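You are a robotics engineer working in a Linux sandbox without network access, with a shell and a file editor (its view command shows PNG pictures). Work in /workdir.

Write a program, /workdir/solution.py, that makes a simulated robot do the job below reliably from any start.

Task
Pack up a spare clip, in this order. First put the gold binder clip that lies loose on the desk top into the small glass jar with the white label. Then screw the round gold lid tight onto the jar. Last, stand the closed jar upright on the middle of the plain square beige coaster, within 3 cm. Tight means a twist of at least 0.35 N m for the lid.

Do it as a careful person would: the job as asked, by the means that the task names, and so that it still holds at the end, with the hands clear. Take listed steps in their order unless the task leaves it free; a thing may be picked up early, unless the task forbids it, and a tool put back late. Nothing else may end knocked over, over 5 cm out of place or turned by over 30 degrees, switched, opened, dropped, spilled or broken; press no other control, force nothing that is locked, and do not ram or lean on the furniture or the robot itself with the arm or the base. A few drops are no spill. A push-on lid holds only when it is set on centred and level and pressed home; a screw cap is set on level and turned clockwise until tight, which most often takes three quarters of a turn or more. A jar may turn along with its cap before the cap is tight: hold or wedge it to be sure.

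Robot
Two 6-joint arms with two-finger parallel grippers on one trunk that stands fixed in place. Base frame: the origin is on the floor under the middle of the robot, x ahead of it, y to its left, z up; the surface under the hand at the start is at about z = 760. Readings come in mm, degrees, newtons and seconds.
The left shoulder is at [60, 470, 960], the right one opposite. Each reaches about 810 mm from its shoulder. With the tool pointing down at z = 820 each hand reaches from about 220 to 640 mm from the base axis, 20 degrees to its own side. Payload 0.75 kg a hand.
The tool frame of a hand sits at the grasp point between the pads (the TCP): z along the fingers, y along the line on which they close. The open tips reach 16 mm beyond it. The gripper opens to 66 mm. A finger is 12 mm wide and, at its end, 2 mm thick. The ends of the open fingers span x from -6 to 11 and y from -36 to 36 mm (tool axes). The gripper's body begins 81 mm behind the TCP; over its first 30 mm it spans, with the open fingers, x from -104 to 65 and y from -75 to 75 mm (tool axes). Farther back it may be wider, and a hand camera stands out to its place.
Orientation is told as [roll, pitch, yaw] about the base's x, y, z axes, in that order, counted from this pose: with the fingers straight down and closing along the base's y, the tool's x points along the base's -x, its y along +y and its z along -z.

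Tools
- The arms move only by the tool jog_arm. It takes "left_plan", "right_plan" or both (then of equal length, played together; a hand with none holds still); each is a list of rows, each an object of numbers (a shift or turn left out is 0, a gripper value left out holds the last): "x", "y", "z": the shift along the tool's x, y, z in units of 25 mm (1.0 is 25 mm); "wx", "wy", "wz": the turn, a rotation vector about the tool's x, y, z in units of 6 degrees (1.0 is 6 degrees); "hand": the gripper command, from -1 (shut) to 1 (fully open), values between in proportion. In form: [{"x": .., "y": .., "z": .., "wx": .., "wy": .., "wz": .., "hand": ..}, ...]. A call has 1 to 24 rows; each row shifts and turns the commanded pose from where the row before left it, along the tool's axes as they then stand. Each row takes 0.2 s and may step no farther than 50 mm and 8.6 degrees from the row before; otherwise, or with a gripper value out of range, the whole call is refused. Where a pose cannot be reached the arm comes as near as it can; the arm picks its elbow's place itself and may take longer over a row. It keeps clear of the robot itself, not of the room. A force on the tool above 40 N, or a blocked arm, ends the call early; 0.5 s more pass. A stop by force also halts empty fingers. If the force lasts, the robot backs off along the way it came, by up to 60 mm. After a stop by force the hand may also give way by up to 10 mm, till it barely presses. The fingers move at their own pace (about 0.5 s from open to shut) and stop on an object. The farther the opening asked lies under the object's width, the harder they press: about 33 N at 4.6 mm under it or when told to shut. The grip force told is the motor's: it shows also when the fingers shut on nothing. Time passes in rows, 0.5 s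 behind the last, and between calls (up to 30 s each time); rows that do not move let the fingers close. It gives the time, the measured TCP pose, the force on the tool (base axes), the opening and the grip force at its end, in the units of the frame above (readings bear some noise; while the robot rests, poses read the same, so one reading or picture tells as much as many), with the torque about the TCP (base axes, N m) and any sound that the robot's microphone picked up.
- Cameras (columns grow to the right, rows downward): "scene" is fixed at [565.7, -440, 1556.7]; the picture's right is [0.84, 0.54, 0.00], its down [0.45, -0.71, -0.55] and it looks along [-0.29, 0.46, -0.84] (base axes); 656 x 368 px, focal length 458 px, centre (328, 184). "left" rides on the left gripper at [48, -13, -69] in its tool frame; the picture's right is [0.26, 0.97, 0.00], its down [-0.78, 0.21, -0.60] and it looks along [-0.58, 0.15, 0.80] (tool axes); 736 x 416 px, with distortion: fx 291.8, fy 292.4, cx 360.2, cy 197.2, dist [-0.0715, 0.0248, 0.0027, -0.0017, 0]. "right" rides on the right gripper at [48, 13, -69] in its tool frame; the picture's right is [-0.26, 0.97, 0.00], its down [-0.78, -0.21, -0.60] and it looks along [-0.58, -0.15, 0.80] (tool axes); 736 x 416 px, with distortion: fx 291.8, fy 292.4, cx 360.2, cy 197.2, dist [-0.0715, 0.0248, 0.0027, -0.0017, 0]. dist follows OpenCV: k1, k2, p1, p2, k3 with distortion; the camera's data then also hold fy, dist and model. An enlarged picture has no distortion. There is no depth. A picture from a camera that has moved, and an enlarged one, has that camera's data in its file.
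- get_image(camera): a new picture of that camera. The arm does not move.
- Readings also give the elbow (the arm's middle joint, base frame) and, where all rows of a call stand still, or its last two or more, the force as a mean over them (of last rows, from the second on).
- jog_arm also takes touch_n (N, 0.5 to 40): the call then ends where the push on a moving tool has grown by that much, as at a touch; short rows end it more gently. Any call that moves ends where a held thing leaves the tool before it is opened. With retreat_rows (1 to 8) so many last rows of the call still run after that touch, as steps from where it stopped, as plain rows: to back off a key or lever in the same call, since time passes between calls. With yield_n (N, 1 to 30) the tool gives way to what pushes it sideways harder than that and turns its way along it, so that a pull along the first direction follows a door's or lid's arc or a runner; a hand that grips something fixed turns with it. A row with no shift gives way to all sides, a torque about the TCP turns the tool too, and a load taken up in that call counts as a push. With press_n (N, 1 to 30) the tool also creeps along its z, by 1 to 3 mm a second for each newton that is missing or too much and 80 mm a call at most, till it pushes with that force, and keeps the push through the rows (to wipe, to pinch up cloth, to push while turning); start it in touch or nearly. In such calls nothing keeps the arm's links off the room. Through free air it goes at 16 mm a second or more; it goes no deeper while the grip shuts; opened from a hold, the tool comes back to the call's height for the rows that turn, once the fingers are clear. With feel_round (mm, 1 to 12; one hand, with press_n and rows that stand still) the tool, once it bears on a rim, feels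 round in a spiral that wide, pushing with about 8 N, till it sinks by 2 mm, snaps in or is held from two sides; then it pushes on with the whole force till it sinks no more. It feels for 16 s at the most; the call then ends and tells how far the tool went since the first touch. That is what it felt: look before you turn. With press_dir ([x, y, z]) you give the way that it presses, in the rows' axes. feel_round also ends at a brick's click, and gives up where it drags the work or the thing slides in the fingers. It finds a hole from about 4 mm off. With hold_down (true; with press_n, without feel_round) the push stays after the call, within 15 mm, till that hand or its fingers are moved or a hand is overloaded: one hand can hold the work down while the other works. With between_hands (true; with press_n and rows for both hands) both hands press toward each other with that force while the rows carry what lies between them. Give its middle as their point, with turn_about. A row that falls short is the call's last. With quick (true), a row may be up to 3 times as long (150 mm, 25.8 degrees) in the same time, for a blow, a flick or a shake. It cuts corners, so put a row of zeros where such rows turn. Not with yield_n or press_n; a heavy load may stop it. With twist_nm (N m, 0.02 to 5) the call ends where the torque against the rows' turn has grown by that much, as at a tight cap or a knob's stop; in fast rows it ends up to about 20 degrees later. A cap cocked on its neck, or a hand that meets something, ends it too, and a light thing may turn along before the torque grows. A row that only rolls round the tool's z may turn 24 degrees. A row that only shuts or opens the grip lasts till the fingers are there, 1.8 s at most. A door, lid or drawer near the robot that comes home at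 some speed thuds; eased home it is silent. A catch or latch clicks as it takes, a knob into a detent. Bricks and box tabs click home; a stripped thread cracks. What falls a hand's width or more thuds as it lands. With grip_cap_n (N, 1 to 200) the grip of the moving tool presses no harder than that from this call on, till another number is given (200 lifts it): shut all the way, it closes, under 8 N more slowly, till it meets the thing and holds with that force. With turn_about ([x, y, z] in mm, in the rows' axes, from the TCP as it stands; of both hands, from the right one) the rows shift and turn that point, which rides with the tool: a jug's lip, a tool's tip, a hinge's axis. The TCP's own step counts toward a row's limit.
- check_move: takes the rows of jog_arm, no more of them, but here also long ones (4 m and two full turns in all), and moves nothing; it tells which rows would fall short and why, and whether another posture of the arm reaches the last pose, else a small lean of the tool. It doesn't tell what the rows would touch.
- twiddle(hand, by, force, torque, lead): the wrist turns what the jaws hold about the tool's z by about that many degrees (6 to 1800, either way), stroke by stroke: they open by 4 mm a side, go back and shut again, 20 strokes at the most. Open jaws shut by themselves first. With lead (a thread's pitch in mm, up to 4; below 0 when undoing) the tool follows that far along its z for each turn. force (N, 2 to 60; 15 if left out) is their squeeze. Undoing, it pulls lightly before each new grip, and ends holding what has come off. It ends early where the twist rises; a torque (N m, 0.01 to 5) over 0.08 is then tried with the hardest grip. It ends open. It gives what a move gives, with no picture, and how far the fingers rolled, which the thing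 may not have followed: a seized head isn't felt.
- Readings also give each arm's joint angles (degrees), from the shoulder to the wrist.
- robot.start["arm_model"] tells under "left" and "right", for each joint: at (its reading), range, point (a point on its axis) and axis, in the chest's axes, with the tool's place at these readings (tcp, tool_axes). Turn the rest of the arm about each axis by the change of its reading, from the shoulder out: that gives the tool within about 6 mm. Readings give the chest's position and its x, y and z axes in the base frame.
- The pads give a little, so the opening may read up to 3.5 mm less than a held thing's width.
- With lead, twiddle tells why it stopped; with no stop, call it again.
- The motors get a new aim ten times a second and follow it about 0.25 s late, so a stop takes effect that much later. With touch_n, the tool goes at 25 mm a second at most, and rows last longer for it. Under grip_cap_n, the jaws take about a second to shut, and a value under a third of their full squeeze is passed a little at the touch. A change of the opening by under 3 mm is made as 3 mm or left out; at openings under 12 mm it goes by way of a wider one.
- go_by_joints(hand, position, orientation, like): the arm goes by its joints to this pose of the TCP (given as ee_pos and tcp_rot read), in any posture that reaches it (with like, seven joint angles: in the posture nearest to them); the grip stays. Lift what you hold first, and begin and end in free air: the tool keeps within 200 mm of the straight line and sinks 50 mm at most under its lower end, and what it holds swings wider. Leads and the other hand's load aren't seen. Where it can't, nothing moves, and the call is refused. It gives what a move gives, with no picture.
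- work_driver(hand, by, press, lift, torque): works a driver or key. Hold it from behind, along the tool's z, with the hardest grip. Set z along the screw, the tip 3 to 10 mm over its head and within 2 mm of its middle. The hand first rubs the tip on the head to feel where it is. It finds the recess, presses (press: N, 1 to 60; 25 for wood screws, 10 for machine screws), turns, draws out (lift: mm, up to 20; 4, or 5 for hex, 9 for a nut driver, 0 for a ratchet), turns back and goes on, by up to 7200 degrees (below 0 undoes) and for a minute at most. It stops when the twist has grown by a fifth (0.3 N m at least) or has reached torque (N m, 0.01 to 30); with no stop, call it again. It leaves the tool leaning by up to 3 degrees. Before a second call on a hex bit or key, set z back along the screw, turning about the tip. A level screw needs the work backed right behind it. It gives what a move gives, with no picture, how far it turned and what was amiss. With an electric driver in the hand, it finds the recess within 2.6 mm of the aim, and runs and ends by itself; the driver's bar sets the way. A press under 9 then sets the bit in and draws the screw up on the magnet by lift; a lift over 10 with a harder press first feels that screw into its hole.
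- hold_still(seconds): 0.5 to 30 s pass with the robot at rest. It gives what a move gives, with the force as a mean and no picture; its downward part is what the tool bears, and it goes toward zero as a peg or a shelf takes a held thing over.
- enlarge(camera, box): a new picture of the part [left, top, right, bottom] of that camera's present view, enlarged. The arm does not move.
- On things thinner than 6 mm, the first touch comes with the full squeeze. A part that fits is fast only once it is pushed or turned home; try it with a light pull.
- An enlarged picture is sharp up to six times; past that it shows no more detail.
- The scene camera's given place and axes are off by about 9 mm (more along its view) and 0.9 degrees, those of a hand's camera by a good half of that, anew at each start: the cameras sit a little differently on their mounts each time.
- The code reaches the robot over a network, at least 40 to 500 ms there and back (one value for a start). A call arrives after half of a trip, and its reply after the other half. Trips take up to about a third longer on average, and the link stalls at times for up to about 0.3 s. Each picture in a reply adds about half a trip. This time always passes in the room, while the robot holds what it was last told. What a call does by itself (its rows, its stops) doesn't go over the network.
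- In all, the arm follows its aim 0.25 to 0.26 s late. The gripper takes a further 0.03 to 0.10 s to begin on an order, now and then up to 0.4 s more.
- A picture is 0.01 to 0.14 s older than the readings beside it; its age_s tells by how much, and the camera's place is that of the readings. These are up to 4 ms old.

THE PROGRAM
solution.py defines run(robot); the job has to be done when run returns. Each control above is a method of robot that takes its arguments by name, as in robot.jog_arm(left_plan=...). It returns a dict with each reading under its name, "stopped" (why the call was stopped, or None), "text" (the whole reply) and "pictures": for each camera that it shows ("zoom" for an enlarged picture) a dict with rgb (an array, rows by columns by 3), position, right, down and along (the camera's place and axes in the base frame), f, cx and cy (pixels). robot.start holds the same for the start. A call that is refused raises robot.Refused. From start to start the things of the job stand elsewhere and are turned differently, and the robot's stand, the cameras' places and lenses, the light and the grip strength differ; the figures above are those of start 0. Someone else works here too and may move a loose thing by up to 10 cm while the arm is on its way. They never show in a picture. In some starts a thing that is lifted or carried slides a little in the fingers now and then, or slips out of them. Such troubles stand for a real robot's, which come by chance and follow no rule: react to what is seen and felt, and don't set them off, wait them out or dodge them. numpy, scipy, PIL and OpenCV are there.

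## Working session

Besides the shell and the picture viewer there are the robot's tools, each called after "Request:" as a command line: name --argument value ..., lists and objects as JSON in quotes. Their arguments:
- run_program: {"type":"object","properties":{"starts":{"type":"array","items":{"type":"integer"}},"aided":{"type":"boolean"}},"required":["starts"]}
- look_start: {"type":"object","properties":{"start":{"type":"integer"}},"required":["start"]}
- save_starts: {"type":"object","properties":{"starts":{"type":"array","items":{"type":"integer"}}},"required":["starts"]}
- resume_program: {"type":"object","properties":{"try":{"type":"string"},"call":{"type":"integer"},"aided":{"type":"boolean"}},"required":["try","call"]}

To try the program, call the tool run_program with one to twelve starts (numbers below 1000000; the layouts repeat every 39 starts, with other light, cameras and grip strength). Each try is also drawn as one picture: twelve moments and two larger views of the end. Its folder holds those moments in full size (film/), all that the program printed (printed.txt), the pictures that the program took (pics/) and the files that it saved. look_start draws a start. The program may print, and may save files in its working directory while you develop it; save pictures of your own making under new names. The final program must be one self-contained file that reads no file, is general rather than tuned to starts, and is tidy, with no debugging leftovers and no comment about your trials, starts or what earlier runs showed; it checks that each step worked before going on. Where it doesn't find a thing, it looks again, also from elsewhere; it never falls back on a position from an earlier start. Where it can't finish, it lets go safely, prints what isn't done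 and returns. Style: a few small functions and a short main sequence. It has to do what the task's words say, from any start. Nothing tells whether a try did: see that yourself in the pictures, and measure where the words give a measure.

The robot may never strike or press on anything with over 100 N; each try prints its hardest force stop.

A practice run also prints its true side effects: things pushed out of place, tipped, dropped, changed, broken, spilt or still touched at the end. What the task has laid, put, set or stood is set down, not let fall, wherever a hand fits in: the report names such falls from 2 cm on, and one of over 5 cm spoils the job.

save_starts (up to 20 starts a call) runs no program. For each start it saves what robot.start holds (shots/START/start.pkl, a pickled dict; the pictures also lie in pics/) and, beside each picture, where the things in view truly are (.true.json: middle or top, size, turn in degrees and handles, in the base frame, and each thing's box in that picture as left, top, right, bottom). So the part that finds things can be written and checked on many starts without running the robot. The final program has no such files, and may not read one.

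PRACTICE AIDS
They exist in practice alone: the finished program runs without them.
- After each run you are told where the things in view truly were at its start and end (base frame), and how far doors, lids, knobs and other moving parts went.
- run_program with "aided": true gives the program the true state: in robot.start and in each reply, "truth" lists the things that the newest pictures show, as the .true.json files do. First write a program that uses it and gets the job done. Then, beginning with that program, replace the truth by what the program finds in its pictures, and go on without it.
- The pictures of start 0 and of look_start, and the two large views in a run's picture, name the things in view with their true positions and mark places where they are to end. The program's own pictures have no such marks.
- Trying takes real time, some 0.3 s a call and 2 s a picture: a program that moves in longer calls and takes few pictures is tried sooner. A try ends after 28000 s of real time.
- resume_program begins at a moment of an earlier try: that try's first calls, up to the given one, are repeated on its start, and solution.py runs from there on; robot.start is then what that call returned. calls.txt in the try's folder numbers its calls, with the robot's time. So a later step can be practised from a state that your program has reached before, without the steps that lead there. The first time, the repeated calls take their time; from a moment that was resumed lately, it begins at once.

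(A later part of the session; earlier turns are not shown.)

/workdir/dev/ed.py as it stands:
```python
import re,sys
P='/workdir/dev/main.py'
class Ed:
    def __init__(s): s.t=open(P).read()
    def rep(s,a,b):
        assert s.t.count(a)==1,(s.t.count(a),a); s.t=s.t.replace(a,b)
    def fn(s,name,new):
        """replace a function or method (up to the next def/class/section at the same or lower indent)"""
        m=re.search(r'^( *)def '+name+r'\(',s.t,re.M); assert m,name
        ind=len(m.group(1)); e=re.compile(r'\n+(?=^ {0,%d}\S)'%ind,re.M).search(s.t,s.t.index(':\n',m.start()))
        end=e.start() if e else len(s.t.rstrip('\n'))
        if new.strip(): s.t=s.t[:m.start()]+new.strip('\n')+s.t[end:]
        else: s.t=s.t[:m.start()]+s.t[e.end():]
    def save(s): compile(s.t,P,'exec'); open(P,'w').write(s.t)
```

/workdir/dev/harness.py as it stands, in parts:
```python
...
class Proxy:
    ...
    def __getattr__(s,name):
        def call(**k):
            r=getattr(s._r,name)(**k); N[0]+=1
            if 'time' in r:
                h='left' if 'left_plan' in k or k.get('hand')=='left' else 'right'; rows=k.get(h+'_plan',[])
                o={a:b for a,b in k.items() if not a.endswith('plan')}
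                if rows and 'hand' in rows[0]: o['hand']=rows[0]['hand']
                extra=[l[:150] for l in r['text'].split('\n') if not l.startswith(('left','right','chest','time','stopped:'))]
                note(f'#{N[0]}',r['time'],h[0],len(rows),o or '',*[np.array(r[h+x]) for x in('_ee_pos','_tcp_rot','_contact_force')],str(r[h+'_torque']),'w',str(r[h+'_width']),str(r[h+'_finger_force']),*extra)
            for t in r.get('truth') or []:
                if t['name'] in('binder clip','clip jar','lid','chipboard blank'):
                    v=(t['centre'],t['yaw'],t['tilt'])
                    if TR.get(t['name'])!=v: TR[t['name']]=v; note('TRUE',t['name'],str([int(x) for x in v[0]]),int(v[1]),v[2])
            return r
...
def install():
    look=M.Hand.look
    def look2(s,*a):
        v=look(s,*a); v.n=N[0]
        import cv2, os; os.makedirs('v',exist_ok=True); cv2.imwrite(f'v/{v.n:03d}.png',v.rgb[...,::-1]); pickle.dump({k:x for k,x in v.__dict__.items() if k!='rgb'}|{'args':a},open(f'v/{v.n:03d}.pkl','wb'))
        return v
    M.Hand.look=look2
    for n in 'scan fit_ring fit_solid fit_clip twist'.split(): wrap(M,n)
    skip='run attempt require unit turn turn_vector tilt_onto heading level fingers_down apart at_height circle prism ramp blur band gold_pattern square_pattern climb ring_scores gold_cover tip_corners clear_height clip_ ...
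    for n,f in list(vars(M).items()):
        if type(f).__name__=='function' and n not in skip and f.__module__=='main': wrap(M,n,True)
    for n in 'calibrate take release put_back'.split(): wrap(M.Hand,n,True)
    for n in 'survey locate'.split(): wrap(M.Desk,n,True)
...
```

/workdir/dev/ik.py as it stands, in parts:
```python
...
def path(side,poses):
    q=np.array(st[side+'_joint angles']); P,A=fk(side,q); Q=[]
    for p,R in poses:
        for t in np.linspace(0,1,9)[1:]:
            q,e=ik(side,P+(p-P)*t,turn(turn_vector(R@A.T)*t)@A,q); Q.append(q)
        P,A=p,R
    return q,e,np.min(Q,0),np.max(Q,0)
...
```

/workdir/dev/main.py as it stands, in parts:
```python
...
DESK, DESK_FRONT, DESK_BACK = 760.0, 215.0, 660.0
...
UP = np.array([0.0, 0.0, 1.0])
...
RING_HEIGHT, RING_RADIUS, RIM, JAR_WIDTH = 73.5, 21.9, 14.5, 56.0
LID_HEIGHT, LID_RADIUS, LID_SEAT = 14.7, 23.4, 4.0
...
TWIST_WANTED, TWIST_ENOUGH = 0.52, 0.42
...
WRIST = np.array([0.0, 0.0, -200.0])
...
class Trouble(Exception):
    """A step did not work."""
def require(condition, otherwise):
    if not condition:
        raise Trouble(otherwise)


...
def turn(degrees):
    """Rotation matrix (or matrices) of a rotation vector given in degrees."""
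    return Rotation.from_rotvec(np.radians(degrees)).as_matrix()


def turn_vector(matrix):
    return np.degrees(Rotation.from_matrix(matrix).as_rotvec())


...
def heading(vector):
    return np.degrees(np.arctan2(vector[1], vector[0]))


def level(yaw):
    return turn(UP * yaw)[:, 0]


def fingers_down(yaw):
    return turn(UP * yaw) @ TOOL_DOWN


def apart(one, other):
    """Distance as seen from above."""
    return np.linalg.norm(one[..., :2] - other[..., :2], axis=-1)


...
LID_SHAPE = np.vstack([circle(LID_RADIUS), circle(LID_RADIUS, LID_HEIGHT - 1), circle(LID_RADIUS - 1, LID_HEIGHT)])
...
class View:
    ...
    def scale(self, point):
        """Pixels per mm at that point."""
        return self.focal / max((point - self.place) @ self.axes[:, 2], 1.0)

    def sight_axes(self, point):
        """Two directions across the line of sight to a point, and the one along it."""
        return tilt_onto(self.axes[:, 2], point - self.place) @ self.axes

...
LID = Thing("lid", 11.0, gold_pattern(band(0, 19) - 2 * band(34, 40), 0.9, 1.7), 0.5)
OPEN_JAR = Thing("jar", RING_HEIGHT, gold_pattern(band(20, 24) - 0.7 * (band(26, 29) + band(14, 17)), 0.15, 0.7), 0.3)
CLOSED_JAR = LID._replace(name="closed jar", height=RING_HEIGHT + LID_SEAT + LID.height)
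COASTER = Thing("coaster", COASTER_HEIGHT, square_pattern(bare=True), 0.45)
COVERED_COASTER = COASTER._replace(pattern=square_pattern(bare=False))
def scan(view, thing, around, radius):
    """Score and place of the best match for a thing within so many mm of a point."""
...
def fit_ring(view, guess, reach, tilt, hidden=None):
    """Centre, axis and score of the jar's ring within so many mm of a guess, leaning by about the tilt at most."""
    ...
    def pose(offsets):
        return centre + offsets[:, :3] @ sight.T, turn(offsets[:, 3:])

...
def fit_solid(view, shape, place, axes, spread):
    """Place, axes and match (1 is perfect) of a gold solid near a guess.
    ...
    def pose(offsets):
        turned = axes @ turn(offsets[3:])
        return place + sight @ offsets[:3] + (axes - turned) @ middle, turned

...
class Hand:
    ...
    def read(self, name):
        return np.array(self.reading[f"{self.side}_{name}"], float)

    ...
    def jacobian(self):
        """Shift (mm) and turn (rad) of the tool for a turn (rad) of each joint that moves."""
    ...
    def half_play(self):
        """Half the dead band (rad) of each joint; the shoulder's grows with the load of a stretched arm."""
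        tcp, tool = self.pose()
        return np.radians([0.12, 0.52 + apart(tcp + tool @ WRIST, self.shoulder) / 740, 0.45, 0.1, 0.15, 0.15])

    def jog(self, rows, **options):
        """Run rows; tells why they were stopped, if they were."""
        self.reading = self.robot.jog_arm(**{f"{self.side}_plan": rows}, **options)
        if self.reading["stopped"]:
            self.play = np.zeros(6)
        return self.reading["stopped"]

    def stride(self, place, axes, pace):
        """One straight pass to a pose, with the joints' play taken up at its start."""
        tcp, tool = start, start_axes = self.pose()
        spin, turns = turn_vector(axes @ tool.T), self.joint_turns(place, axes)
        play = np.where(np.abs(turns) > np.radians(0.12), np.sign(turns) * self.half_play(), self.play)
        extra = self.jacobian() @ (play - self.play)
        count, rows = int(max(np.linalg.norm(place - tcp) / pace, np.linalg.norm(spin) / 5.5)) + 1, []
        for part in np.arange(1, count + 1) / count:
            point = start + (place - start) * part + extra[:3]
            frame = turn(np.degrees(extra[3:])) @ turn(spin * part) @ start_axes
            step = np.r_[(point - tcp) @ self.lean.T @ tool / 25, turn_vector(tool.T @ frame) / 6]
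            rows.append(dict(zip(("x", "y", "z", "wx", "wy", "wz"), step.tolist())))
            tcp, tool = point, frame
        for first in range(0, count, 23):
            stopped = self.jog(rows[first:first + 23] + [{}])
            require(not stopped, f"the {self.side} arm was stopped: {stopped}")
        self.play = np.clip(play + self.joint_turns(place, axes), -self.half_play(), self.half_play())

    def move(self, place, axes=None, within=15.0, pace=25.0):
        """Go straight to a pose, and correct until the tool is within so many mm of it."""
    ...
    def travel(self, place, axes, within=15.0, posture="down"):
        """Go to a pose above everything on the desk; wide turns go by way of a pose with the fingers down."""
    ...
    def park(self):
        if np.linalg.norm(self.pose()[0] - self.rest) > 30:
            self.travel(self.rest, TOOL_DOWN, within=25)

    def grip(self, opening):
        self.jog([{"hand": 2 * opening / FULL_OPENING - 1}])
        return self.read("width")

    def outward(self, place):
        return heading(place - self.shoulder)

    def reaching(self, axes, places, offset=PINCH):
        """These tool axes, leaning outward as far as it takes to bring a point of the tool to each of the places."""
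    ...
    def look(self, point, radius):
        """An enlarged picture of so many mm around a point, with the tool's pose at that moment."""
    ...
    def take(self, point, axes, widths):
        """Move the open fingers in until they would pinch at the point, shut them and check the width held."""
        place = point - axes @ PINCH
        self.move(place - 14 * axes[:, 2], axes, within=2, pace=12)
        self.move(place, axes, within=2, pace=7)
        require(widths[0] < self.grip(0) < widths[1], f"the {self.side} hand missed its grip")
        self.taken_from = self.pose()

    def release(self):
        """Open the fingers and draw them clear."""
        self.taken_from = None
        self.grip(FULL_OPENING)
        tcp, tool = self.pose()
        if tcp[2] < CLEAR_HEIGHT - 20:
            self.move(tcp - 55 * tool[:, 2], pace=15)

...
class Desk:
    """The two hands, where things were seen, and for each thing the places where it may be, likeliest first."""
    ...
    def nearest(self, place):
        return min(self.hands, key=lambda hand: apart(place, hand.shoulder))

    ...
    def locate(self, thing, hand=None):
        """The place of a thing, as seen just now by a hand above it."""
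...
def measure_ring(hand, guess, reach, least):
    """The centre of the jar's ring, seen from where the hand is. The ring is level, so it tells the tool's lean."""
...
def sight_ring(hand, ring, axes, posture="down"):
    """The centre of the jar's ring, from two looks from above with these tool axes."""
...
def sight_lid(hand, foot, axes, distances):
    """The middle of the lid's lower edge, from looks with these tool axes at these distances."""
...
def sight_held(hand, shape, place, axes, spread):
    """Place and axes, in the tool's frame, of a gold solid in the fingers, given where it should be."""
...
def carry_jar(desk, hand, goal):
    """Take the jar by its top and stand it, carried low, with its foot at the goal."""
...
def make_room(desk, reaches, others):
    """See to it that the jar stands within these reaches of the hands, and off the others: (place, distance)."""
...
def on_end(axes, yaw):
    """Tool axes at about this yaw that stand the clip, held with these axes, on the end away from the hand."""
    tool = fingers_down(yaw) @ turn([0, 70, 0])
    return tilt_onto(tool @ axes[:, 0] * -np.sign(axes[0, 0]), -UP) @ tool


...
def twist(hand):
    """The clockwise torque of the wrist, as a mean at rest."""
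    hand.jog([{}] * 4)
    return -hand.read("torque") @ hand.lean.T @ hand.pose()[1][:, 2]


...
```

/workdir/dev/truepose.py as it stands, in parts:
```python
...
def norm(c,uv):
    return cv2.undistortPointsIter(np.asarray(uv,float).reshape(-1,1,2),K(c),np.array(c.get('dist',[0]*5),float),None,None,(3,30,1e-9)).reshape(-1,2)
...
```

Request:
run_program --starts '[23]' --aided true

```text
start 23: the program ran to its end; ended at 142 s after 130 calls; force stops 0; side effects: none; picture: runs/018_start23/film.png
truly, at the start (base frame, mm): binder clip middle [335.0, 112.0, 768.0], turned -149.0 degrees; bead jar top [390.0, 32.0, 764.0], turned -60.0 degrees; clip jar middle [390.0, 32.0, 804.0], turned -60.0 degrees; chipboard blank middle [408.0, -199.0, 762.0], turned 25.0 degrees; washi tape roll middle [550.0, -220.0, 767.0], turned -90.0 degrees; lid middle [470.0, 140.0, 767.0], turned -90.0 degrees; chipboard divider middle [615.0, -104.0, 761.0], turned -92.0 degrees; rubber stamp middle [540.0, 260.0, 792.0], turned -90.0 degrees; chipboard divider middle [615.0, 6.0, 761.0], turned -90.0 degrees; ink pad lid middle [540.0, 360.0, 776.0], turned -90.0 degrees; ink pad middle [540.0, 360.0, 768.0], turned -90.0 degrees; chipboard divider middle [615.0, 116.0, 761.0], turned -88.0 degrees; artificial succulent middle [695.0, -403.0, 827.0], turned -90.0 degrees
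truly, at the end (base frame, mm): binder clip middle [335.0, 112.0, 768.0], turned -149.0 degrees; bead jar top [390.0, 32.0, 764.0], turned -60.0 degrees; clip jar middle [390.0, 32.0, 804.0], turned -60.0 degrees; chipboard blank middle [408.0, -199.0, 762.0], turned 25.0 degrees; lid middle [470.0, 140.0, 767.0], turned -90.0 degrees; chipboard divider middle [615.0, 6.0, 761.0], turned -90.0 degrees; chipboard divider middle [615.0, 116.0, 761.0], turned -88.0 degrees; chipboard divider middle [615.0, -104.0, 761.0], turned -92.0 degrees; rubber stamp middle [540.0, 260.0, 792.0], turned -90.0 degrees; washi tape roll middle [550.0, -220.0, 767.0], turned -90.0 degrees; ink pad lid middle [540.0, 360.0, 776.0], turned -90.0 degrees; ink pad middle [540.0, 360.0, 768.0], turned -90.0 degrees; tape dispenser middle [840.0, 0.0, 1048.0], turned -10.0 degrees; day planner pad middle [665.0, 300.0, 764.0], turned -90.0 degrees
```

```bash
cd /workdir && python3 - <<'E'
import pickle,numpy as np
L=pickle.load(open('runs/018_start23/log.pkl','rb'))
np.set_printoptions(suppress=True,precision=1,linewidth=220)
dq=np.array([l[0] for l in L]); q=np.array([l[1] for l in L]); d=np.diff(q,axis=0); dq=dq[1:]
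i=0
for j,s,n in((1,-.3,14),(1,.3,14),(2,.2,10),(2,-.2,10),(2,.2,10),(0,.15,6),(0,-.15,6),(4,.2,5),(4,-.2,5)):
    print(j,s,d[i:i+n,j],'others',d[i:i+n].sum(0)); i+=n
for k in range(16): print(dq[i][dq[i]!=0],np.argmax(abs(dq[i])),d[i]); i+=1
e=np.cumsum(dq-d,0)
for k in range(i,len(d)): print(dq[k,:3],d[k,:3],e[k,:3],'|',dq[k,4].round(1),d[k,4].round(1),e[k,4].round(1))
E
```

```text
1 -0.3 [-0.1  0.   0.  -0.3 -0.2 -0.4  0.  -0.4 -0.2 -0.6  0.  -0.1 -0.5  0. ] others [ 0.  -2.8 -0.6  0.1  0.5  0. ]
1 0.3 [-0.1  0.   0.   0.   0.   0.   0.   0.   0.   0.2  0.7  0.1  0.5  0. ] others [ 0.   1.4  0.2 -0.1 -0.4  0.1]
2 0.2 [0.3 0.3 0.  0.1 0.3 0.3 0.5 0.2 0.2 0. ] others [ 0.   0.4  2.2  0.2  0.  -0.5]
2 -0.2 [-0.1 -0.1 -0.6  0.   0.  -0.4  0.  -0.6  0.2 -0.5] others [ 0.   0.1 -2.1 -0.1  0.2  0. ]
2 0.2 [0.  0.  0.3 0.2 0.6 0.2 0.3 0.  0.2 0. ] others [0.  0.1 1.8 0.1 0.  0. ]
0 0.15 [0.  0.1 0.1 0.2 0.2 0.1] others [0.7 0.1 0.1 0.  0.  0.2]
0 -0.15 [ 0.   0.  -0.1 -0.1 -0.1 -0.3] others [-0.6  0.   0.1  0.   0.   0. ]
4 0.2 [ 0.   0.2  0.  -0.1  0.9] others [-0.1  0.   0.2  0.   1.  -0.1]
4 -0.2 [ 0.1 -0.6  0.  -0.2  0. ] others [ 0.   0.  -0.4 -0.1 -0.7 -0.1]
[-3.5] 1 [ 0.  -1.7  0.   0.  -0.1  0. ]
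[3.5] 1 [ 0.   1.1 -0.2  0.  -0.2  0. ]
[-3.5] 1 [ 0.  -0.2 -0.9  0.   0.7  0. ]
[-0.2] 1 [ 0.  -0.5  0.   0.  -0.1  0. ]
[-0.2] 1 [0. 0. 0. 0. 0. 0.]
[3.5] 1 [ 0.   1.1  0.   0.  -0.1  0. ]
[0.2] 1 [ 0.   0.1 -0.1  0.   0.   0. ]
[0.2] 1 [ 0.   0.7 -0.6  0.   0.4  0.1]
[-2.] 2 [ 0.   0.  -2.1 -0.1  0.3  0. ]
[2.] 2 [ 0.   0.1  2.2  0.1 -0.7  0. ]
[-2.] 2 [ 0.   0.2 -2.5  0.   0.6  0. ]
[2.] 2 [0.  0.3 1.1 0.  0.1 0. ]
[-5.] 1 [ 0.  -2.7  0.4  0.   0.   0. ]
[5.] 1 [ 0.   2.7 -0.1 -0.1  0.1  0. ]
[-5.] 1 [ 0.  -2.6 -0.1  0.1 -0.1  0. ]
[5.] 1 [ 0.   2.   0.5  0.  -0.4 -0.1]
[0.1 1.2 0.3] [0.  1.6 0. ] [ 0.1 -0.3  3.2] | 0.4 0.4 -1.1
[-0.2  0.9  0.3] [-0.1  0.8  0.2] [ 0.  -0.2  3.3] | 0.0 0.1 -1.2
[-0.2 -0.2 -0.4] [-0.1  0.3 -0.4] [-0.1 -0.7  3.3] | 0.0 0.5 -1.7
[-0.2 -0.4  0. ] [-0.3  0.  -0.1] [-0.  -1.1  3.4] | 0.5 0.2 -1.4
[-0.8 -2.8 -0.1] [-0.7 -1.  -0.2] [-0.1 -3.   3.4] | 0.1 0.4 -1.7
[ 0.6 -1.7 -0.3] [ 0.4 -1.9 -0.2] [ 0.1 -2.7  3.3] | 0.3 0.1 -1.5
[-0.2 -2.5  0.1] [ 0.  -2.4 -0.1] [-0.  -2.8  3.6] | -0.5 -0.3 -1.7
[-0.  -1.4 -0.1] [ 0.  -1.2 -0.2] [-0.1 -3.   3.7] | 0.0 0.2 -1.9
[0.2 1.3 0.3] [0.  0.  0.7] [ 0.1 -1.7  3.2] | 0.3 -0.4 -1.2
[ 0.3 -1.6  0.7] [ 0.2 -0.1  0. ] [ 0.2 -3.2  4. ] | -0.5 0.3 -2.0
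[ 0.   0.4 -0.8] [ 0.1  0.  -1.1] [ 0.1 -2.8  4.3] | 0.1 0.1 -2.1
[ 0.1  1.1 -1.3] [ 0.1 -0.1 -0.2] [ 0.1 -1.5  3.2] | 0.5 -0.1 -1.5
[-0.2  1.1  0.2] [-0.1  0.4 -0.8] [-0.1 -0.8  4.2] | -0.1 0.4 -2.0
[-0.  -0.7  0.6] [0.  0.  0.3] [-0.1 -1.5  4.5] | -0.7 -0.6 -2.1
[ 0.3  1.  -0.5] [0.  0.2 0.3] [ 0.2 -0.7  3.7] | 0.2 -0.2 -1.7
[ 0.3  0.4 -0.1] [ 0.3  0.5 -0.1] [ 0.1 -0.8  3.7] | 0.4 0.5 -1.8
[-0.   0.  -1.1] [ 0.1  0.2 -0.9] [-0.  -0.9  3.5] | -0.3 -0.1 -1.9
[-0.  1.  1.] [0.  0.7 0.4] [-0.1 -0.6  4. ] | -0.4 -0.6 -1.7
[ 0.5 -0.2 -0.6] [0.3 0.1 0. ] [ 0.2 -0.9  3.5] | -0.1 0.0 -1.7
[ 0.   0.  -0.6] [ 0.1  0.3 -1.4] [ 0.1 -1.2  4.3] | -0.4 0.1 -2.3
[ 0.5 -2.3 -2. ] [ 0.4 -0.2 -1.3] [ 0.1 -3.3  3.6] | 1.0 0.2 -1.4
[-0.4  0.9 -0.7] [-0.1 -0.1 -1.4] [-0.1 -2.3  4.4] | -0.1 0.4 -2.0
[-0.1  0.4 -0.1] [-0.1  0.  -0.2] [-0.2 -1.9  4.4] | -0.1 -0.1 -2.0
[ 0.  -1.7 -0.9] [ 0.  -0.1 -1.3] [-0.2 -3.4  4.9] | -0.0 0.3 -2.3
[ 0.2 -0.6 -0.2] [ 0.  -0.3 -0.1] [-0.  -3.8  4.8] | 0.1 0.1 -2.3
[ 0.3 -0.9 -0.8] [ 0.  -1.4 -0.1] [ 0.2 -3.3  4. ] | -0.2 -0.4 -2.1
[-0.4  0.2 -1.7] [ 0.  -0.1 -2. ] [-0.1 -2.9  4.3] | 0.4 0.3 -2.0
[-0.2  0.3  0.6] [-0.2  0.   0.3] [-0.1 -2.6  4.6] | 0.8 0.4 -1.6
[-0.2 -0.2 -0.1] [-0.2 -0.1 -0.1] [-0.1 -2.7  4.6] | -0.0 0.4 -2.0
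[-0.5  1.2 -0.5] [-0.5  0.  -0.3] [-0.1 -1.4  4.5] | 0.3 -0.1 -1.7
```

```bash
cd /workdir && cat > /tmp/e.py <<'E'
import sys; sys.path.insert(0,'/workdir/dev')
from ed import Ed
e=Ed()
e.rep("np.radians([0.12, 0.52 + apart(tcp + tool @ WRIST, self.shoulder) / 740, 0.45, 0.1, 0.15, 0.15])","np.radians([0.1, 0.45 + apart(tcp + tool @ WRIST, self.shoulder) / 740, 0.15, 0.05, 0.08, 0.1])")
e.rep("for part in np.arange(1, count + 1) / count:","for part in np.linspace(0, 1, count + 1):")
e.rep("for first in range(0, count, 23):","for first in range(0, len(rows), 23):")
e.save()
E
python3 /tmp/e.py; cat > solution.py <<'E'
import sys; sys.path.insert(0,'/workdir/dev')
from main import *
from scipy.optimize import lsq_linear
import pickle
def nudge(h,place,axes,ow):
    tcp,tool=h.pose(); w=np.array([1,1,0.5,ow,ow,ow]); J=h.jacobian()
    ch=np.r_[place-tcp,np.radians(turn_vector(axes@tool.T))]
    lo,hi=-np.ones(6),np.ones(6)
    if h.play[1]>0: lo[1]=0
    else: hi[1]=0
    x=J@lsq_linear(J*w[:,None],ch*w,(lo,hi)).x
    return tcp+x[:3],turn(np.degrees(x[3:]))@tool
def miss(h,place,axes,p=None):
    tcp,tool=p or h.pose()
    return max(np.linalg.norm((place - tcp) * [1, 1, 0.5]), np.linalg.norm(turn_vector(axes @ tool.T)) - 0.5)
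def run(robot):
    d=Desk(robot); d.right.park(); h=d.left; rng=np.random.default_rng(1); out=[]
    for P in ([390,30,880.],[300,-45,800.]):
        A=fingers_down(h.outward(np.array(P))); P=np.array(P)
        if P[2]<850: P=np.array([270,-50,800.]); A=fingers_down(h.outward(P))
        h.travel(P+[0,0,30],A)
        for i in range(24):
            mode=i%3; goal=P+rng.normal(size=3)*[2,2,0]; h.move(P+[0,0,28],A,15); E=[]
            for k in range(8):
                p,a=goal,A
                if k and mode:
                    n=nudge(h,goal,A,[0,50,25][mode])
                    if miss(h,goal,A,n)<1.2: p,a=n
                h.stride(p,a,8); e=h.pose()[0]-goal; r=level(h.outward(P)); E.append([e@r,e@np.cross(UP,r),e[2],np.linalg.norm(turn_vector(A@h.pose()[1].T))])
                if miss(h,goal,A)<1.5: break
            out.append((P[2],mode,np.array(E)))
    pickle.dump(out,open('log.pkl','wb'))
E
```

```text
(no output)
```

Request:
run_program --starts '[23,7]' --aided true

```text
start 23: the program ran to its end; ended at 269 s after 192 calls; force stops 0; side effects: none; picture: runs/019_start23/film.png
truly, at the start (base frame, mm): binder clip middle [335.0, 112.0, 768.0], turned -149.0 degrees; bead jar top [390.0, 32.0, 764.0], turned -60.0 degrees; clip jar middle [390.0, 32.0, 804.0], turned -60.0 degrees; chipboard blank middle [408.0, -199.0, 762.0], turned 25.0 degrees; washi tape roll middle [550.0, -220.0, 767.0], turned -90.0 degrees; lid middle [470.0, 140.0, 767.0], turned -90.0 degrees; chipboard divider middle [615.0, -104.0, 761.0], turned -92.0 degrees; rubber stamp middle [540.0, 260.0, 792.0], turned -90.0 degrees; chipboard divider middle [615.0, 6.0, 761.0], turned -90.0 degrees; ink pad lid middle [540.0, 360.0,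 776.0], turned -90.0 degrees; ink pad middle [540.0, 360.0, 768.0], turned -90.0 degrees; chipboard divider middle [615.0, 116.0, 761.0], turned -88.0 degrees; artificial succulent middle [695.0, -403.0, 827.0], turned -90.0 degrees
truly, at the end (base frame, mm): binder clip middle [335.0, 112.0, 768.0], turned -149.0 degrees; bead jar top [390.0, 32.0, 764.0], turned -60.0 degrees; clip jar middle [390.0, 32.0, 804.0], turned -60.0 degrees; chipboard blank middle [408.0, -199.0, 762.0], turned 25.0 degrees; lid middle [470.0, 140.0, 767.0], turned -90.0 degrees; washi tape roll middle [550.0, -220.0, 767.0], turned -90.0 degrees; chipboard divider middle [615.0, 6.0, 761.0], turned -90.0 degrees; chipboard divider middle [615.0, -104.0, 761.0], turned -92.0 degrees; chipboard divider middle [615.0, 116.0, 761.0], turned -88.0 degrees; rubber stamp middle [540.0, 260.0, 792.0], turned -90.0 degrees

start 7: the program ran to its end; ended at 267 s after 176 calls; force stops 0; side effects: none; picture: runs/019_start7/film.png
truly, at the start (base frame, mm): binder clip middle [368.0, 152.0, 768.0], turned 75.0 degrees; bead jar top [456.0, 70.0, 764.0], turned 95.0 degrees; clip jar middle [456.0, 70.0, 804.0], turned 95.0 degrees; chipboard blank middle [392.0, -85.0, 762.0], turned 71.0 degrees; lid middle [470.0, 190.0, 767.0], turned -90.0 degrees; washi tape roll middle [550.0, -170.0, 767.0], turned -90.0 degrees; rubber stamp middle [540.0, 310.0, 792.0], turned -90.0 degrees; chipboard divider middle [615.0, -54.0, 761.0], turned -92.0 degrees; chipboard divider middle [615.0, 56.0, 761.0], turned -90.0 degrees; ink pad lid middle [540.0, 410.0, 776.0], turned -90.0 degrees; ink pad middle [540.0, 410.0, 768.0], turned -90.0 degrees; chipboard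 divider middle [615.0, 166.0, 761.0], turned -88.0 degrees
truly, at the end (base frame, mm): binder clip middle [368.0, 152.0, 768.0], turned 75.0 degrees; bead jar top [456.0, 70.0, 764.0], turned 95.0 degrees; clip jar middle [456.0, 70.0, 804.0], turned 95.0 degrees; chipboard blank middle [392.0, -85.0, 762.0], turned 71.0 degrees; washi tape roll middle [550.0, -170.0, 767.0], turned -90.0 degrees; lid middle [470.0, 190.0, 767.0], turned -90.0 degrees; chipboard divider middle [615.0, -54.0, 761.0], turned -92.0 degrees; chipboard divider middle [615.0, 56.0, 761.0], turned -90.0 degrees; chipboard divider middle [615.0, 166.0, 761.0], turned -88.0 degrees
```

```bash
cd /workdir && python3 - <<'E'
import pickle,numpy as np
np.set_printoptions(suppress=True,precision=1,linewidth=220)
for s in(23,7):
  L=pickle.load(open(f'runs/019_start{s}/log.pkl','rb'))
  for z in(880,800):
    F=np.array([E[0] for a,m,E in L if a==z]); print(s,z,'first mean',F.mean(0),'sd',F.std(0))
    for m in range(3):
        R=[E for a,mm,E in L if a==z and mm==m]; C=np.vstack([E[1:] for E in R])
        print('  mode',m,[len(E) for E in R],'corr rms',np.sqrt((C**2).mean(0)),'minz',C[:,2].min().round(1))
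E
```

```text
23 880 first mean [2.1 0.2 4.  0.4] sd [1.2 1.  2.1 0.1]
  mode 0 [2, 2, 2, 2, 4, 2, 2, 3] corr rms [1.  0.8 2.7 0.3] minz -7.3
  mode 1 [8, 3, 3, 1, 4, 2, 2, 3] corr rms [1.2 0.8 2.6 0.6] minz -4.7
  mode 2 [2, 7, 4, 3, 2, 4, 2, 2] corr rms [1.1 0.8 2.1 0.7] minz -4.7
23 800 first mean [ 1.6 -0.1  1.5  0.4] sd [1.9 1.1 2.2 0.3]
  mode 0 [3, 2, 3, 5, 4, 3, 2, 4] corr rms [1.2 0.9 3.  0.4] minz -6.3
  mode 1 [1, 3, 3, 2, 3, 3, 2, 3] corr rms [1.2 0.8 1.4 0.4] minz -2.8
  mode 2 [8, 2, 2, 2, 2, 1, 2, 3] corr rms [1.3 0.6 2.1 0.7] minz -3.2
7 880 first mean [ 2.1 -0.1  4.6  0.5] sd [1.  0.9 2.7 0.2]
  mode 0 [4, 4, 2, 2, 2, 2, 3, 2] corr rms [1.  0.6 2.9 0.3] minz -5.8
  mode 1 [2, 3, 2, 2, 2, 2, 2, 2] corr rms [0.7 0.7 1.5 0.7] minz -2.7
  mode 2 [2, 2, 2, 3, 2, 2, 2, 4] corr rms [1.2 0.6 2.5 0.8] minz -4.8
7 800 first mean [ 1.9 -0.1  2.2  0.4] sd [1.4 1.  2.2 0.2]
  mode 0 [4, 1, 2, 2, 5, 2, 2, 4] corr rms [1.1 0.7 2.9 0.3] minz -8.5
  mode 1 [3, 5, 5, 4, 3, 1, 2, 2] corr rms [1.3 0.8 2.1 0.8] minz -3.6
  mode 2 [2, 2, 1, 1, 5, 2, 2, 4] corr rms [1.2 0.6 2.1 0.7] minz -4.0
```

```bash
cd /workdir && printf "import sys; sys.path.insert(0,'/workdir/dev')\nfrom harness import run\n" > solution.py && cp solution.py dev/solution_harness.py
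cat > /tmp/e.py <<'E'
import sys; sys.path.insert(0,'/workdir/dev')
from ed import Ed
e=Ed()
e.rep("from scipy.optimize import least_squares\n","from scipy.optimize import least_squares, lsq_linear\n")
e.rep('''def at_height(''','''def pose_error(pose, goal):
    """How far a pose is off, in mm or degrees; height counts half."""
    return max(np.linalg.norm((goal[0] - pose[0]) * [1, 1, 0.5]), np.linalg.norm(turn_vector(goal[1] @ pose[1].T)) - 0.5)


def at_height(''')
e.fn('joint_turns','''
    def joint_turns(self, place, axes, lever=200.0, bounds=(-np.inf, np.inf)):
        """About how far (rad) each joint has to turn to reach a pose; a turn counts like a shift on that lever."""
        tcp, tool = self.pose()
        weights = np.array([1, 1, 0.5, lever, lever, lever])
        change = np.r_[place - tcp, np.radians(turn_vector(axes @ tool.T))]
        return lsq_linear(self.jacobian() * weights[:, None], change * weights, bounds).x

    def nearly(self, place, axes):
        """The pose nearest to this one that the arm reaches without turning its sticky shoulder back."""
        bounds = np.array([[-1.0], [1.0]]).repeat(6, axis=1)
        bounds[int(self.play[1] < 0), 1] = 0
        tcp, tool = self.pose()
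        change = self.jacobian() @ self.joint_turns(place, axes, 50.0, bounds)
        return tcp + change[:3], turn(np.degrees(change[3:])) @ tool
''')
e.fn('move','''
    def move(self, place, axes=None, within=15.0, pace=25.0):
        """Go straight to a pose, and correct until the tool is within so many mm of it."""
        aim = goal = place, self.pose()[1] if axes is None else axes
        for _ in range(10):
            self.stride(*aim, pace)
            error = pose_error(self.pose(), goal)
            if error < within:
                return
            easy = self.nearly(*goal)
            aim = easy if pose_error(easy, goal) < 0.8 * within else goal
        require(error < within + 3, f"the {self.side} arm cannot reach {place.round()}")
''')
e.rep('''    """Centre, axis and score of the jar's ring within so many mm of a guess, leaning by about the tilt at most."""''',
'''    """Centre, axis and score of the jar's ring within so many mm of a guess, leaning by about the tilt at most.

    With no tilt allowed, the ring's height is taken as known too.
    """''')
e.rep("sight, scale = view.sight_axes(guess), view.scale(guess)","sight, scale = view.sight_axes(guess) if tilt else np.diag([1.0, 1.0, 0.0]), view.scale(guess)")
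e.fn('bring_to_mouth','''
def bring_to_mouth(hand, ring, gold, solid, held, tool, gaps, posture="down"):
    """Bring a held thing over the middle of the jar's mouth, and lower it to each of these gaps above the rim.

    `gold` and `solid` are the corners of its gold part and of all of it, `held` is its place and axes in the tool's
    frame. Gives the centre of the ring, and the thing's place in the tool's frame.
    """
    place, axes = held

    def goal(gap):
        corners = (place + solid @ axes.T) @ tool.T
        return at_height(ring - corners.mean(axis=0), ring[2] + RIM + gap - corners[:, 2].min())

    hand.travel(goal(30), tool, 3, posture)
    place, axes = sight_held(hand, gold, place, axes, [2, 2, 1, 0, 0, 0])
    view = hand.look(ring, 38)
    ring, _, score = fit_ring(view, ring, 6, 0, hidden=view.tcp + (place + gold @ axes.T) @ view.tool.T)
    require(score > 0.2, "the jar is not where it was")
    for gap in gaps:
        hand.move(goal(gap), tool, within=1.5, pace=8)
    return ring, place
''')
e.rep("on_end(held[1], yaw), 4, \"tipped\")","on_end(held[1], yaw), (8, -4), \"tipped\")")
e.fn('hold_jar','''
def hold_jar(hand, ring):
    """Grip the jar's body from the side, so flat that the hand's bracket stays out of the other hand's way."""
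    yaw = hand.outward(ring)
    ahead = level(yaw)
    axes = turn(np.cross(ahead, UP) * 77) @ fingers_down(yaw)
    hand.travel(ring - 100 * ahead + 60 * UP, axes, 8, "side")
    for back, down, reach in ((95, -5, 32), (56, 10, 12), (38, 14, 7)):
        hand.move(ring - back * ahead - down * UP, axes, within=3, pace=15)
        ring = measure_ring(hand, ring, reach, 0.25)
    hand.move(ring - 19 * UP - axes @ [2, 0, 8], axes, within=2, pace=8)
    require(abs(hand.grip(0) - JAR_WIDTH) < 4, "the hand missed the jar")
''')
e.fn('seat_lid','''
def seat_lid(hand, lid, ring, yaw):
    """Take the lid off the desk and, with the hand at this yaw, set it over the jar's neck."""
    outward = hand.outward(lid)
    axes, swivel = hand.reaching(fingers_down(outward), [lid]), turn(UP * (yaw - outward))
    ring = sight_ring(hand, ring, swivel @ axes)
    foot = lid - LID.height * UP
    hand.travel(foot - axes @ [2, 0, 135], axes)
    foot = sight_lid(hand, foot, axes, (135, 75, 42))
    hand.take(foot + 4 * UP, axes, LID_GRIP)
    tcp, tool = hand.pose()
    held = (foot - tcp) @ tool, tool.T
    ring, place = bring_to_mouth(hand, ring, LID_SHAPE, LID_SHAPE, held, swivel @ tool, (7,))
    start = hand.pose()
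    for _ in range(3):
        hand.jog([{}] * 8, press_n=5, feel_round=6, press_dir=(-UP @ hand.pose()[1]).tolist())
        tcp, tool = hand.pose()
        foot = tcp + tool @ place
        require(hand.read("width") > LID_RADIUS, "the lid slipped out of the fingers")
        if foot[2] - ring[2] < RIM - 4:
            hand.release()
            return foot
        hand.move(tcp + 10 * UP, pace=8)
        hand.move(*start, within=1.5, pace=8)
    raise Trouble("the lid does not go over the neck")
''')
e.fn('screw_lid','''
def tighten(hand, friction):
    """Turn on in small steps up to the wanted twist; gives the most that the lid took."""
    best = 0.0
    for _ in range(16):
        hand.jog([{"wz": 0.25}])
        best = max(best, twist(hand) - friction)
        if best > TWIST_WANTED:
            break
    return best


def regrip(hand, yaw):
    """Let go of the lid, turn back to this yaw and take hold again."""
    hand.grip(60)
    back = (yaw - heading(-hand.pose()[1][:, 0]) + 90) % 360 - 90
    hand.jog([{"wz": -back / 36}] * 6)
    require(LID_GRIP[0] < hand.grip(0) < LID_GRIP[1], "the fingers lost the lid")


def screw_lid(hand, foot, yaw):
    """Turn the lid clockwise, in quarter turns from this yaw, until it holds the wanted twist."""
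    axes = fingers_down(yaw)
    hand.travel(foot - axes @ [2, 0, 75], axes)
    foot = sight_lid(hand, foot, axes, (75, 48))
    hand.take(foot + 3 * UP, axes, LID_GRIP)
    hand.taken_from = None
    idle = []
    for _ in range(9):
        resisted = hand.jog([{"wz": 1}] * 15, press_n=4, twist_nm=0.3)
        if not resisted:
            idle.append(twist(hand))
        regrip(hand, yaw)
        if resisted:
            if tighten(hand, np.median(idle) if idle else 0.15) > TWIST_ENOUGH:
                return
            regrip(hand, yaw)
    raise Trouble("the lid does not get tight")
''')
e.fn('close_jar','''
def close_jar(desk):
    """The right hand holds the jar; the left works the lid, at yaws where the two hands do not meet."""
    left, right = desk.hands
    lidless = desk.jar is OPEN_JAR
    others = [(desk.place(COASTER), 95)] + ([(desk.place(LID), 105)] if lidless else [])
    make_room(desk, {left: 555, right: 680}, others)
    lid = desk.locate(LID, left) if lidless else None
    ring = at_height(desk.locate(desk.jar, left), DESK + RING_HEIGHT)
    left.park()
    hold_jar(right, ring)
    foot, holder_yaw = ring + LID_SEAT * UP, right.outward(ring)
    if lidless:
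        foot = seat_lid(left, lid, ring, holder_yaw - 135)
        desk.jar = CLOSED_JAR
    desk.expect(CLOSED_JAR, foot)
    screw_lid(left, foot, min(holder_yaw + 40, left.outward(ring) + 160))
    left.release()
    left.park()
    right.release()
''')
e.fn('stand_jar_on_coaster','''
def stand_jar_on_coaster(desk):
    hand = desk.nearest(desk.place(COASTER))
    make_room(desk, {hand: 680}, [])
    coaster = desk.locate(COASTER, hand)
    for _ in range(3):
        carry_jar(desk, hand, coaster)
        top = desk.locate(CLOSED_JAR, hand)
        view = hand.look(top - 50 * UP, 125)
        foot, _, match = fit_solid(view, LID_SHAPE, top - LID.height * UP, np.eye(3), [4, 4, 6, 0, 0, 0])
        require(match > 0.7 and foot[2] > DESK + 55, "the jar does not stand upright")
        score, coaster = scan(view, COVERED_COASTER, foot, 85)
        require(score > COASTER.least, "the coaster is not under the jar")
        if apart(foot, coaster) < 15:
            return
    raise Trouble("the jar is not on the coaster's middle")
''')
e.rep('''    def place(self, thing):''','''    def expect(self, thing, place):
        self.seen[thing] = at_height(place, DESK + thing.height)
        self.leads[thing] = [self.seen[thing]]

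    def place(self, thing):''')
e.rep("                    self.seen[thing], self.leads[thing] = place, [place]\n","                    self.expect(thing, place)\n")
e.rep("    desk.seen[desk.jar], desk.leads[desk.jar] = end, [end]\n","    desk.expect(desk.jar, end)\n")
e.rep("CLIP_WIDTH = 25.0\n","LID_GRIP = (2 * LID_RADIUS - 3, 2 * LID_RADIUS + 2)\nCLIP_WIDTH = 25.0\n")
e.save()
E
python3 /tmp/e.py; sed -i "s/skip='run attempt/skip='pose_error lsq_linear run attempt/" dev/harness.py
python3 - <<'E'
import re
s=open('/workdir/dev/harness.py').read()
s=s.replace("if rows and 'hand' in rows[0]: o['hand']=rows[0]['hand']","if rows and 'hand' in rows[0]: o['hand']=rows[0]['hand']\n                for x in('position','orientation','like','press_dir'): o.pop(x,None)")
s=s.replace("extra=[l[:150] for l in","extra=[l.replace('; the commanded pose is now the measured one','').replace(' hand)',')')[:110] for l in")
open('/workdir/dev/harness.py','w').write(s)
E
```

```text
(no output)
```

Request:
run_program --starts '[23,0]' --aided true

```text
start 23: the program ran to its end; ended at 338 s after 214 calls; force stops 0; side effects: none; picture: runs/020_start23/film.png
truly, at the start (base frame, mm): binder clip middle [335.0, 112.0, 768.0], turned -149.0 degrees; bead jar top [390.0, 32.0, 764.0], turned -60.0 degrees; clip jar middle [390.0, 32.0, 804.0], turned -60.0 degrees; chipboard blank middle [408.0, -199.0, 762.0], turned 25.0 degrees; washi tape roll middle [550.0, -220.0, 767.0], turned -90.0 degrees; lid middle [470.0, 140.0, 767.0], turned -90.0 degrees; chipboard divider middle [615.0, -104.0, 761.0], turned -92.0 degrees; rubber stamp middle [540.0, 260.0, 792.0], turned -90.0 degrees; chipboard divider middle [615.0, 6.0, 761.0], turned -90.0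 degrees; ink pad lid middle [540.0, 360.0, 776.0], turned -90.0 degrees; ink pad middle [540.0, 360.0, 768.0], turned -90.0 degrees; chipboard divider middle [615.0, 116.0, 761.0], turned -88.0 degrees; artificial succulent middle [695.0, -403.0, 827.0], turned -90.0 degrees
truly, at the end (base frame, mm): binder clip middle [335.0, 112.0, 768.0], turned -149.0 degrees; bead jar top [370.0, 0.0, 764.0], turned -59.0 degrees; clip jar middle [370.0, 0.0, 804.0], turned -59.0 degrees; chipboard blank middle [408.0, -199.0, 762.0], turned 25.0 degrees; ink pad lid middle [540.0, 360.0, 776.0], turned -90.0 degrees; ink pad middle [540.0, 360.0, 768.0], turned -90.0 degrees; rubber stamp middle [540.0, 260.0, 792.0], turned -90.0 degrees; lid middle [470.0, 140.0, 767.0], turned -90.0 degrees; ink pad lid middle [540.0, 470.0, 776.0], turned -90.0 degrees; washi tape roll middle [550.0, -220.0, 767.0], turned -90.0 degrees; paint brush middle [280.0, 700.0, 764.0], turned -90.0 degrees; sponge middle [495.0, 645.0, 776.0]
Retreating: the jar is not where it was
Retreating: the jar is not where it was
Retreating: the jar is not where it was
Retreating: the jar is not where it was
Retreating: the jar is not where it was
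Not done: put clip in jar, close jar, stand jar on coaster

start 0: the program ran to its end; ended at 684 s after 404 calls; force stops 4, the hardest at 44 N; side effects: none; picture: runs/020_start0/film.png
truly, at the start (base frame, mm): binder clip middle [350.0, 40.0, 768.0], turned 165.0 degrees; clip jar middle [447.0, -10.0, 804.0], turned -160.0 degrees; chipboard blank middle [439.0, -181.0, 762.0], turned -76.0 degrees; lid middle [470.0, 140.0, 767.0], turned -90.0 degrees; washi tape roll middle [550.0, -220.0, 767.0], turned -90.0 degrees; rubber stamp middle [540.0, 260.0, 792.0], turned -90.0 degrees; chipboard divider middle [615.0, -104.0, 761.0], turned -92.0 degrees; ink pad lid middle [540.0, 360.0, 776.0], turned -90.0 degrees; chipboard divider middle [615.0, 6.0, 761.0], turned -90.0 degrees; ink pad middle [540.0, 360.0, 768.0], turned -90.0 degrees; chipboard divider middle [615.0, 116.0, 761.0], turned -88.0 degrees
truly, at the end (base frame, mm): binder clip middle [351.0, 52.0, 779.0], turned 140.0 degrees; bead jar top [352.0, 53.0, 764.0], turned -106.0 degrees; clip jar middle [352.0, 53.0, 804.0], turned -106.0 degrees; chipboard blank middle [439.0, -181.0, 762.0], turned -76.0 degrees; ink pad lid middle [540.0, 360.0, 776.0], turned -90.0 degrees; rubber stamp middle [540.0, 260.0, 792.0], turned -90.0 degrees; lid middle [470.0, 140.0, 767.0], turned -90.0 degrees; ink pad middle [540.0, 360.0, 768.0], turned -90.0 degrees; washi tape roll middle [550.0, -220.0, 767.0], turned -90.0 degrees; ink pad lid middle [540.0, 470.0, 776.0], turned -90.0 degrees; ink pad middle [540.0, 470.0, 768.0], turned -90.0 degrees; ink blending tool middle [540.0, 560.0, 795.0], turned -90.0 degrees; paint brush middle [280.0, 700.0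, 764.0], turned -90.0 degrees; sponge middle [495.0, 645.0, 776.0]
truly, parts that move: hutch drawer slides from 0 (shut) to 164 (open) mm: 0 at the start, 0 to 0 on the way, 0 at the end
Retreating: the jar is not where it was
Retreating: the jar is not where it was
Retreating: the jar is not where it was
Retreating: the jar is not where it was
Retreating: the jar is not where it was
Retreating: the right arm was stopped: stopped in row 3 (right hand): the force on the tool passed its limit at 42 N (the readings are from after the stop); the commanded pose is now the measured one
Retreating: the right arm was stopped: stopped in row 3 (right hand): the force on the tool passed its limit at 41 N (the readings are from after the stop); the commanded pose is now the measured one
Retreating: the right arm was stopped: stopped in row 3 (right hand): the force on the tool passed its limit at 42 N (the readings are from after the stop); the commanded pose is now the measured one
Retreating: the right arm was stopped: stopped in row 4 (right hand): the force on the tool passed its limit at 44 N (the readings are from after the stop); the commanded pose is now the measured one
Not done: close jar, stand jar on coaster
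```

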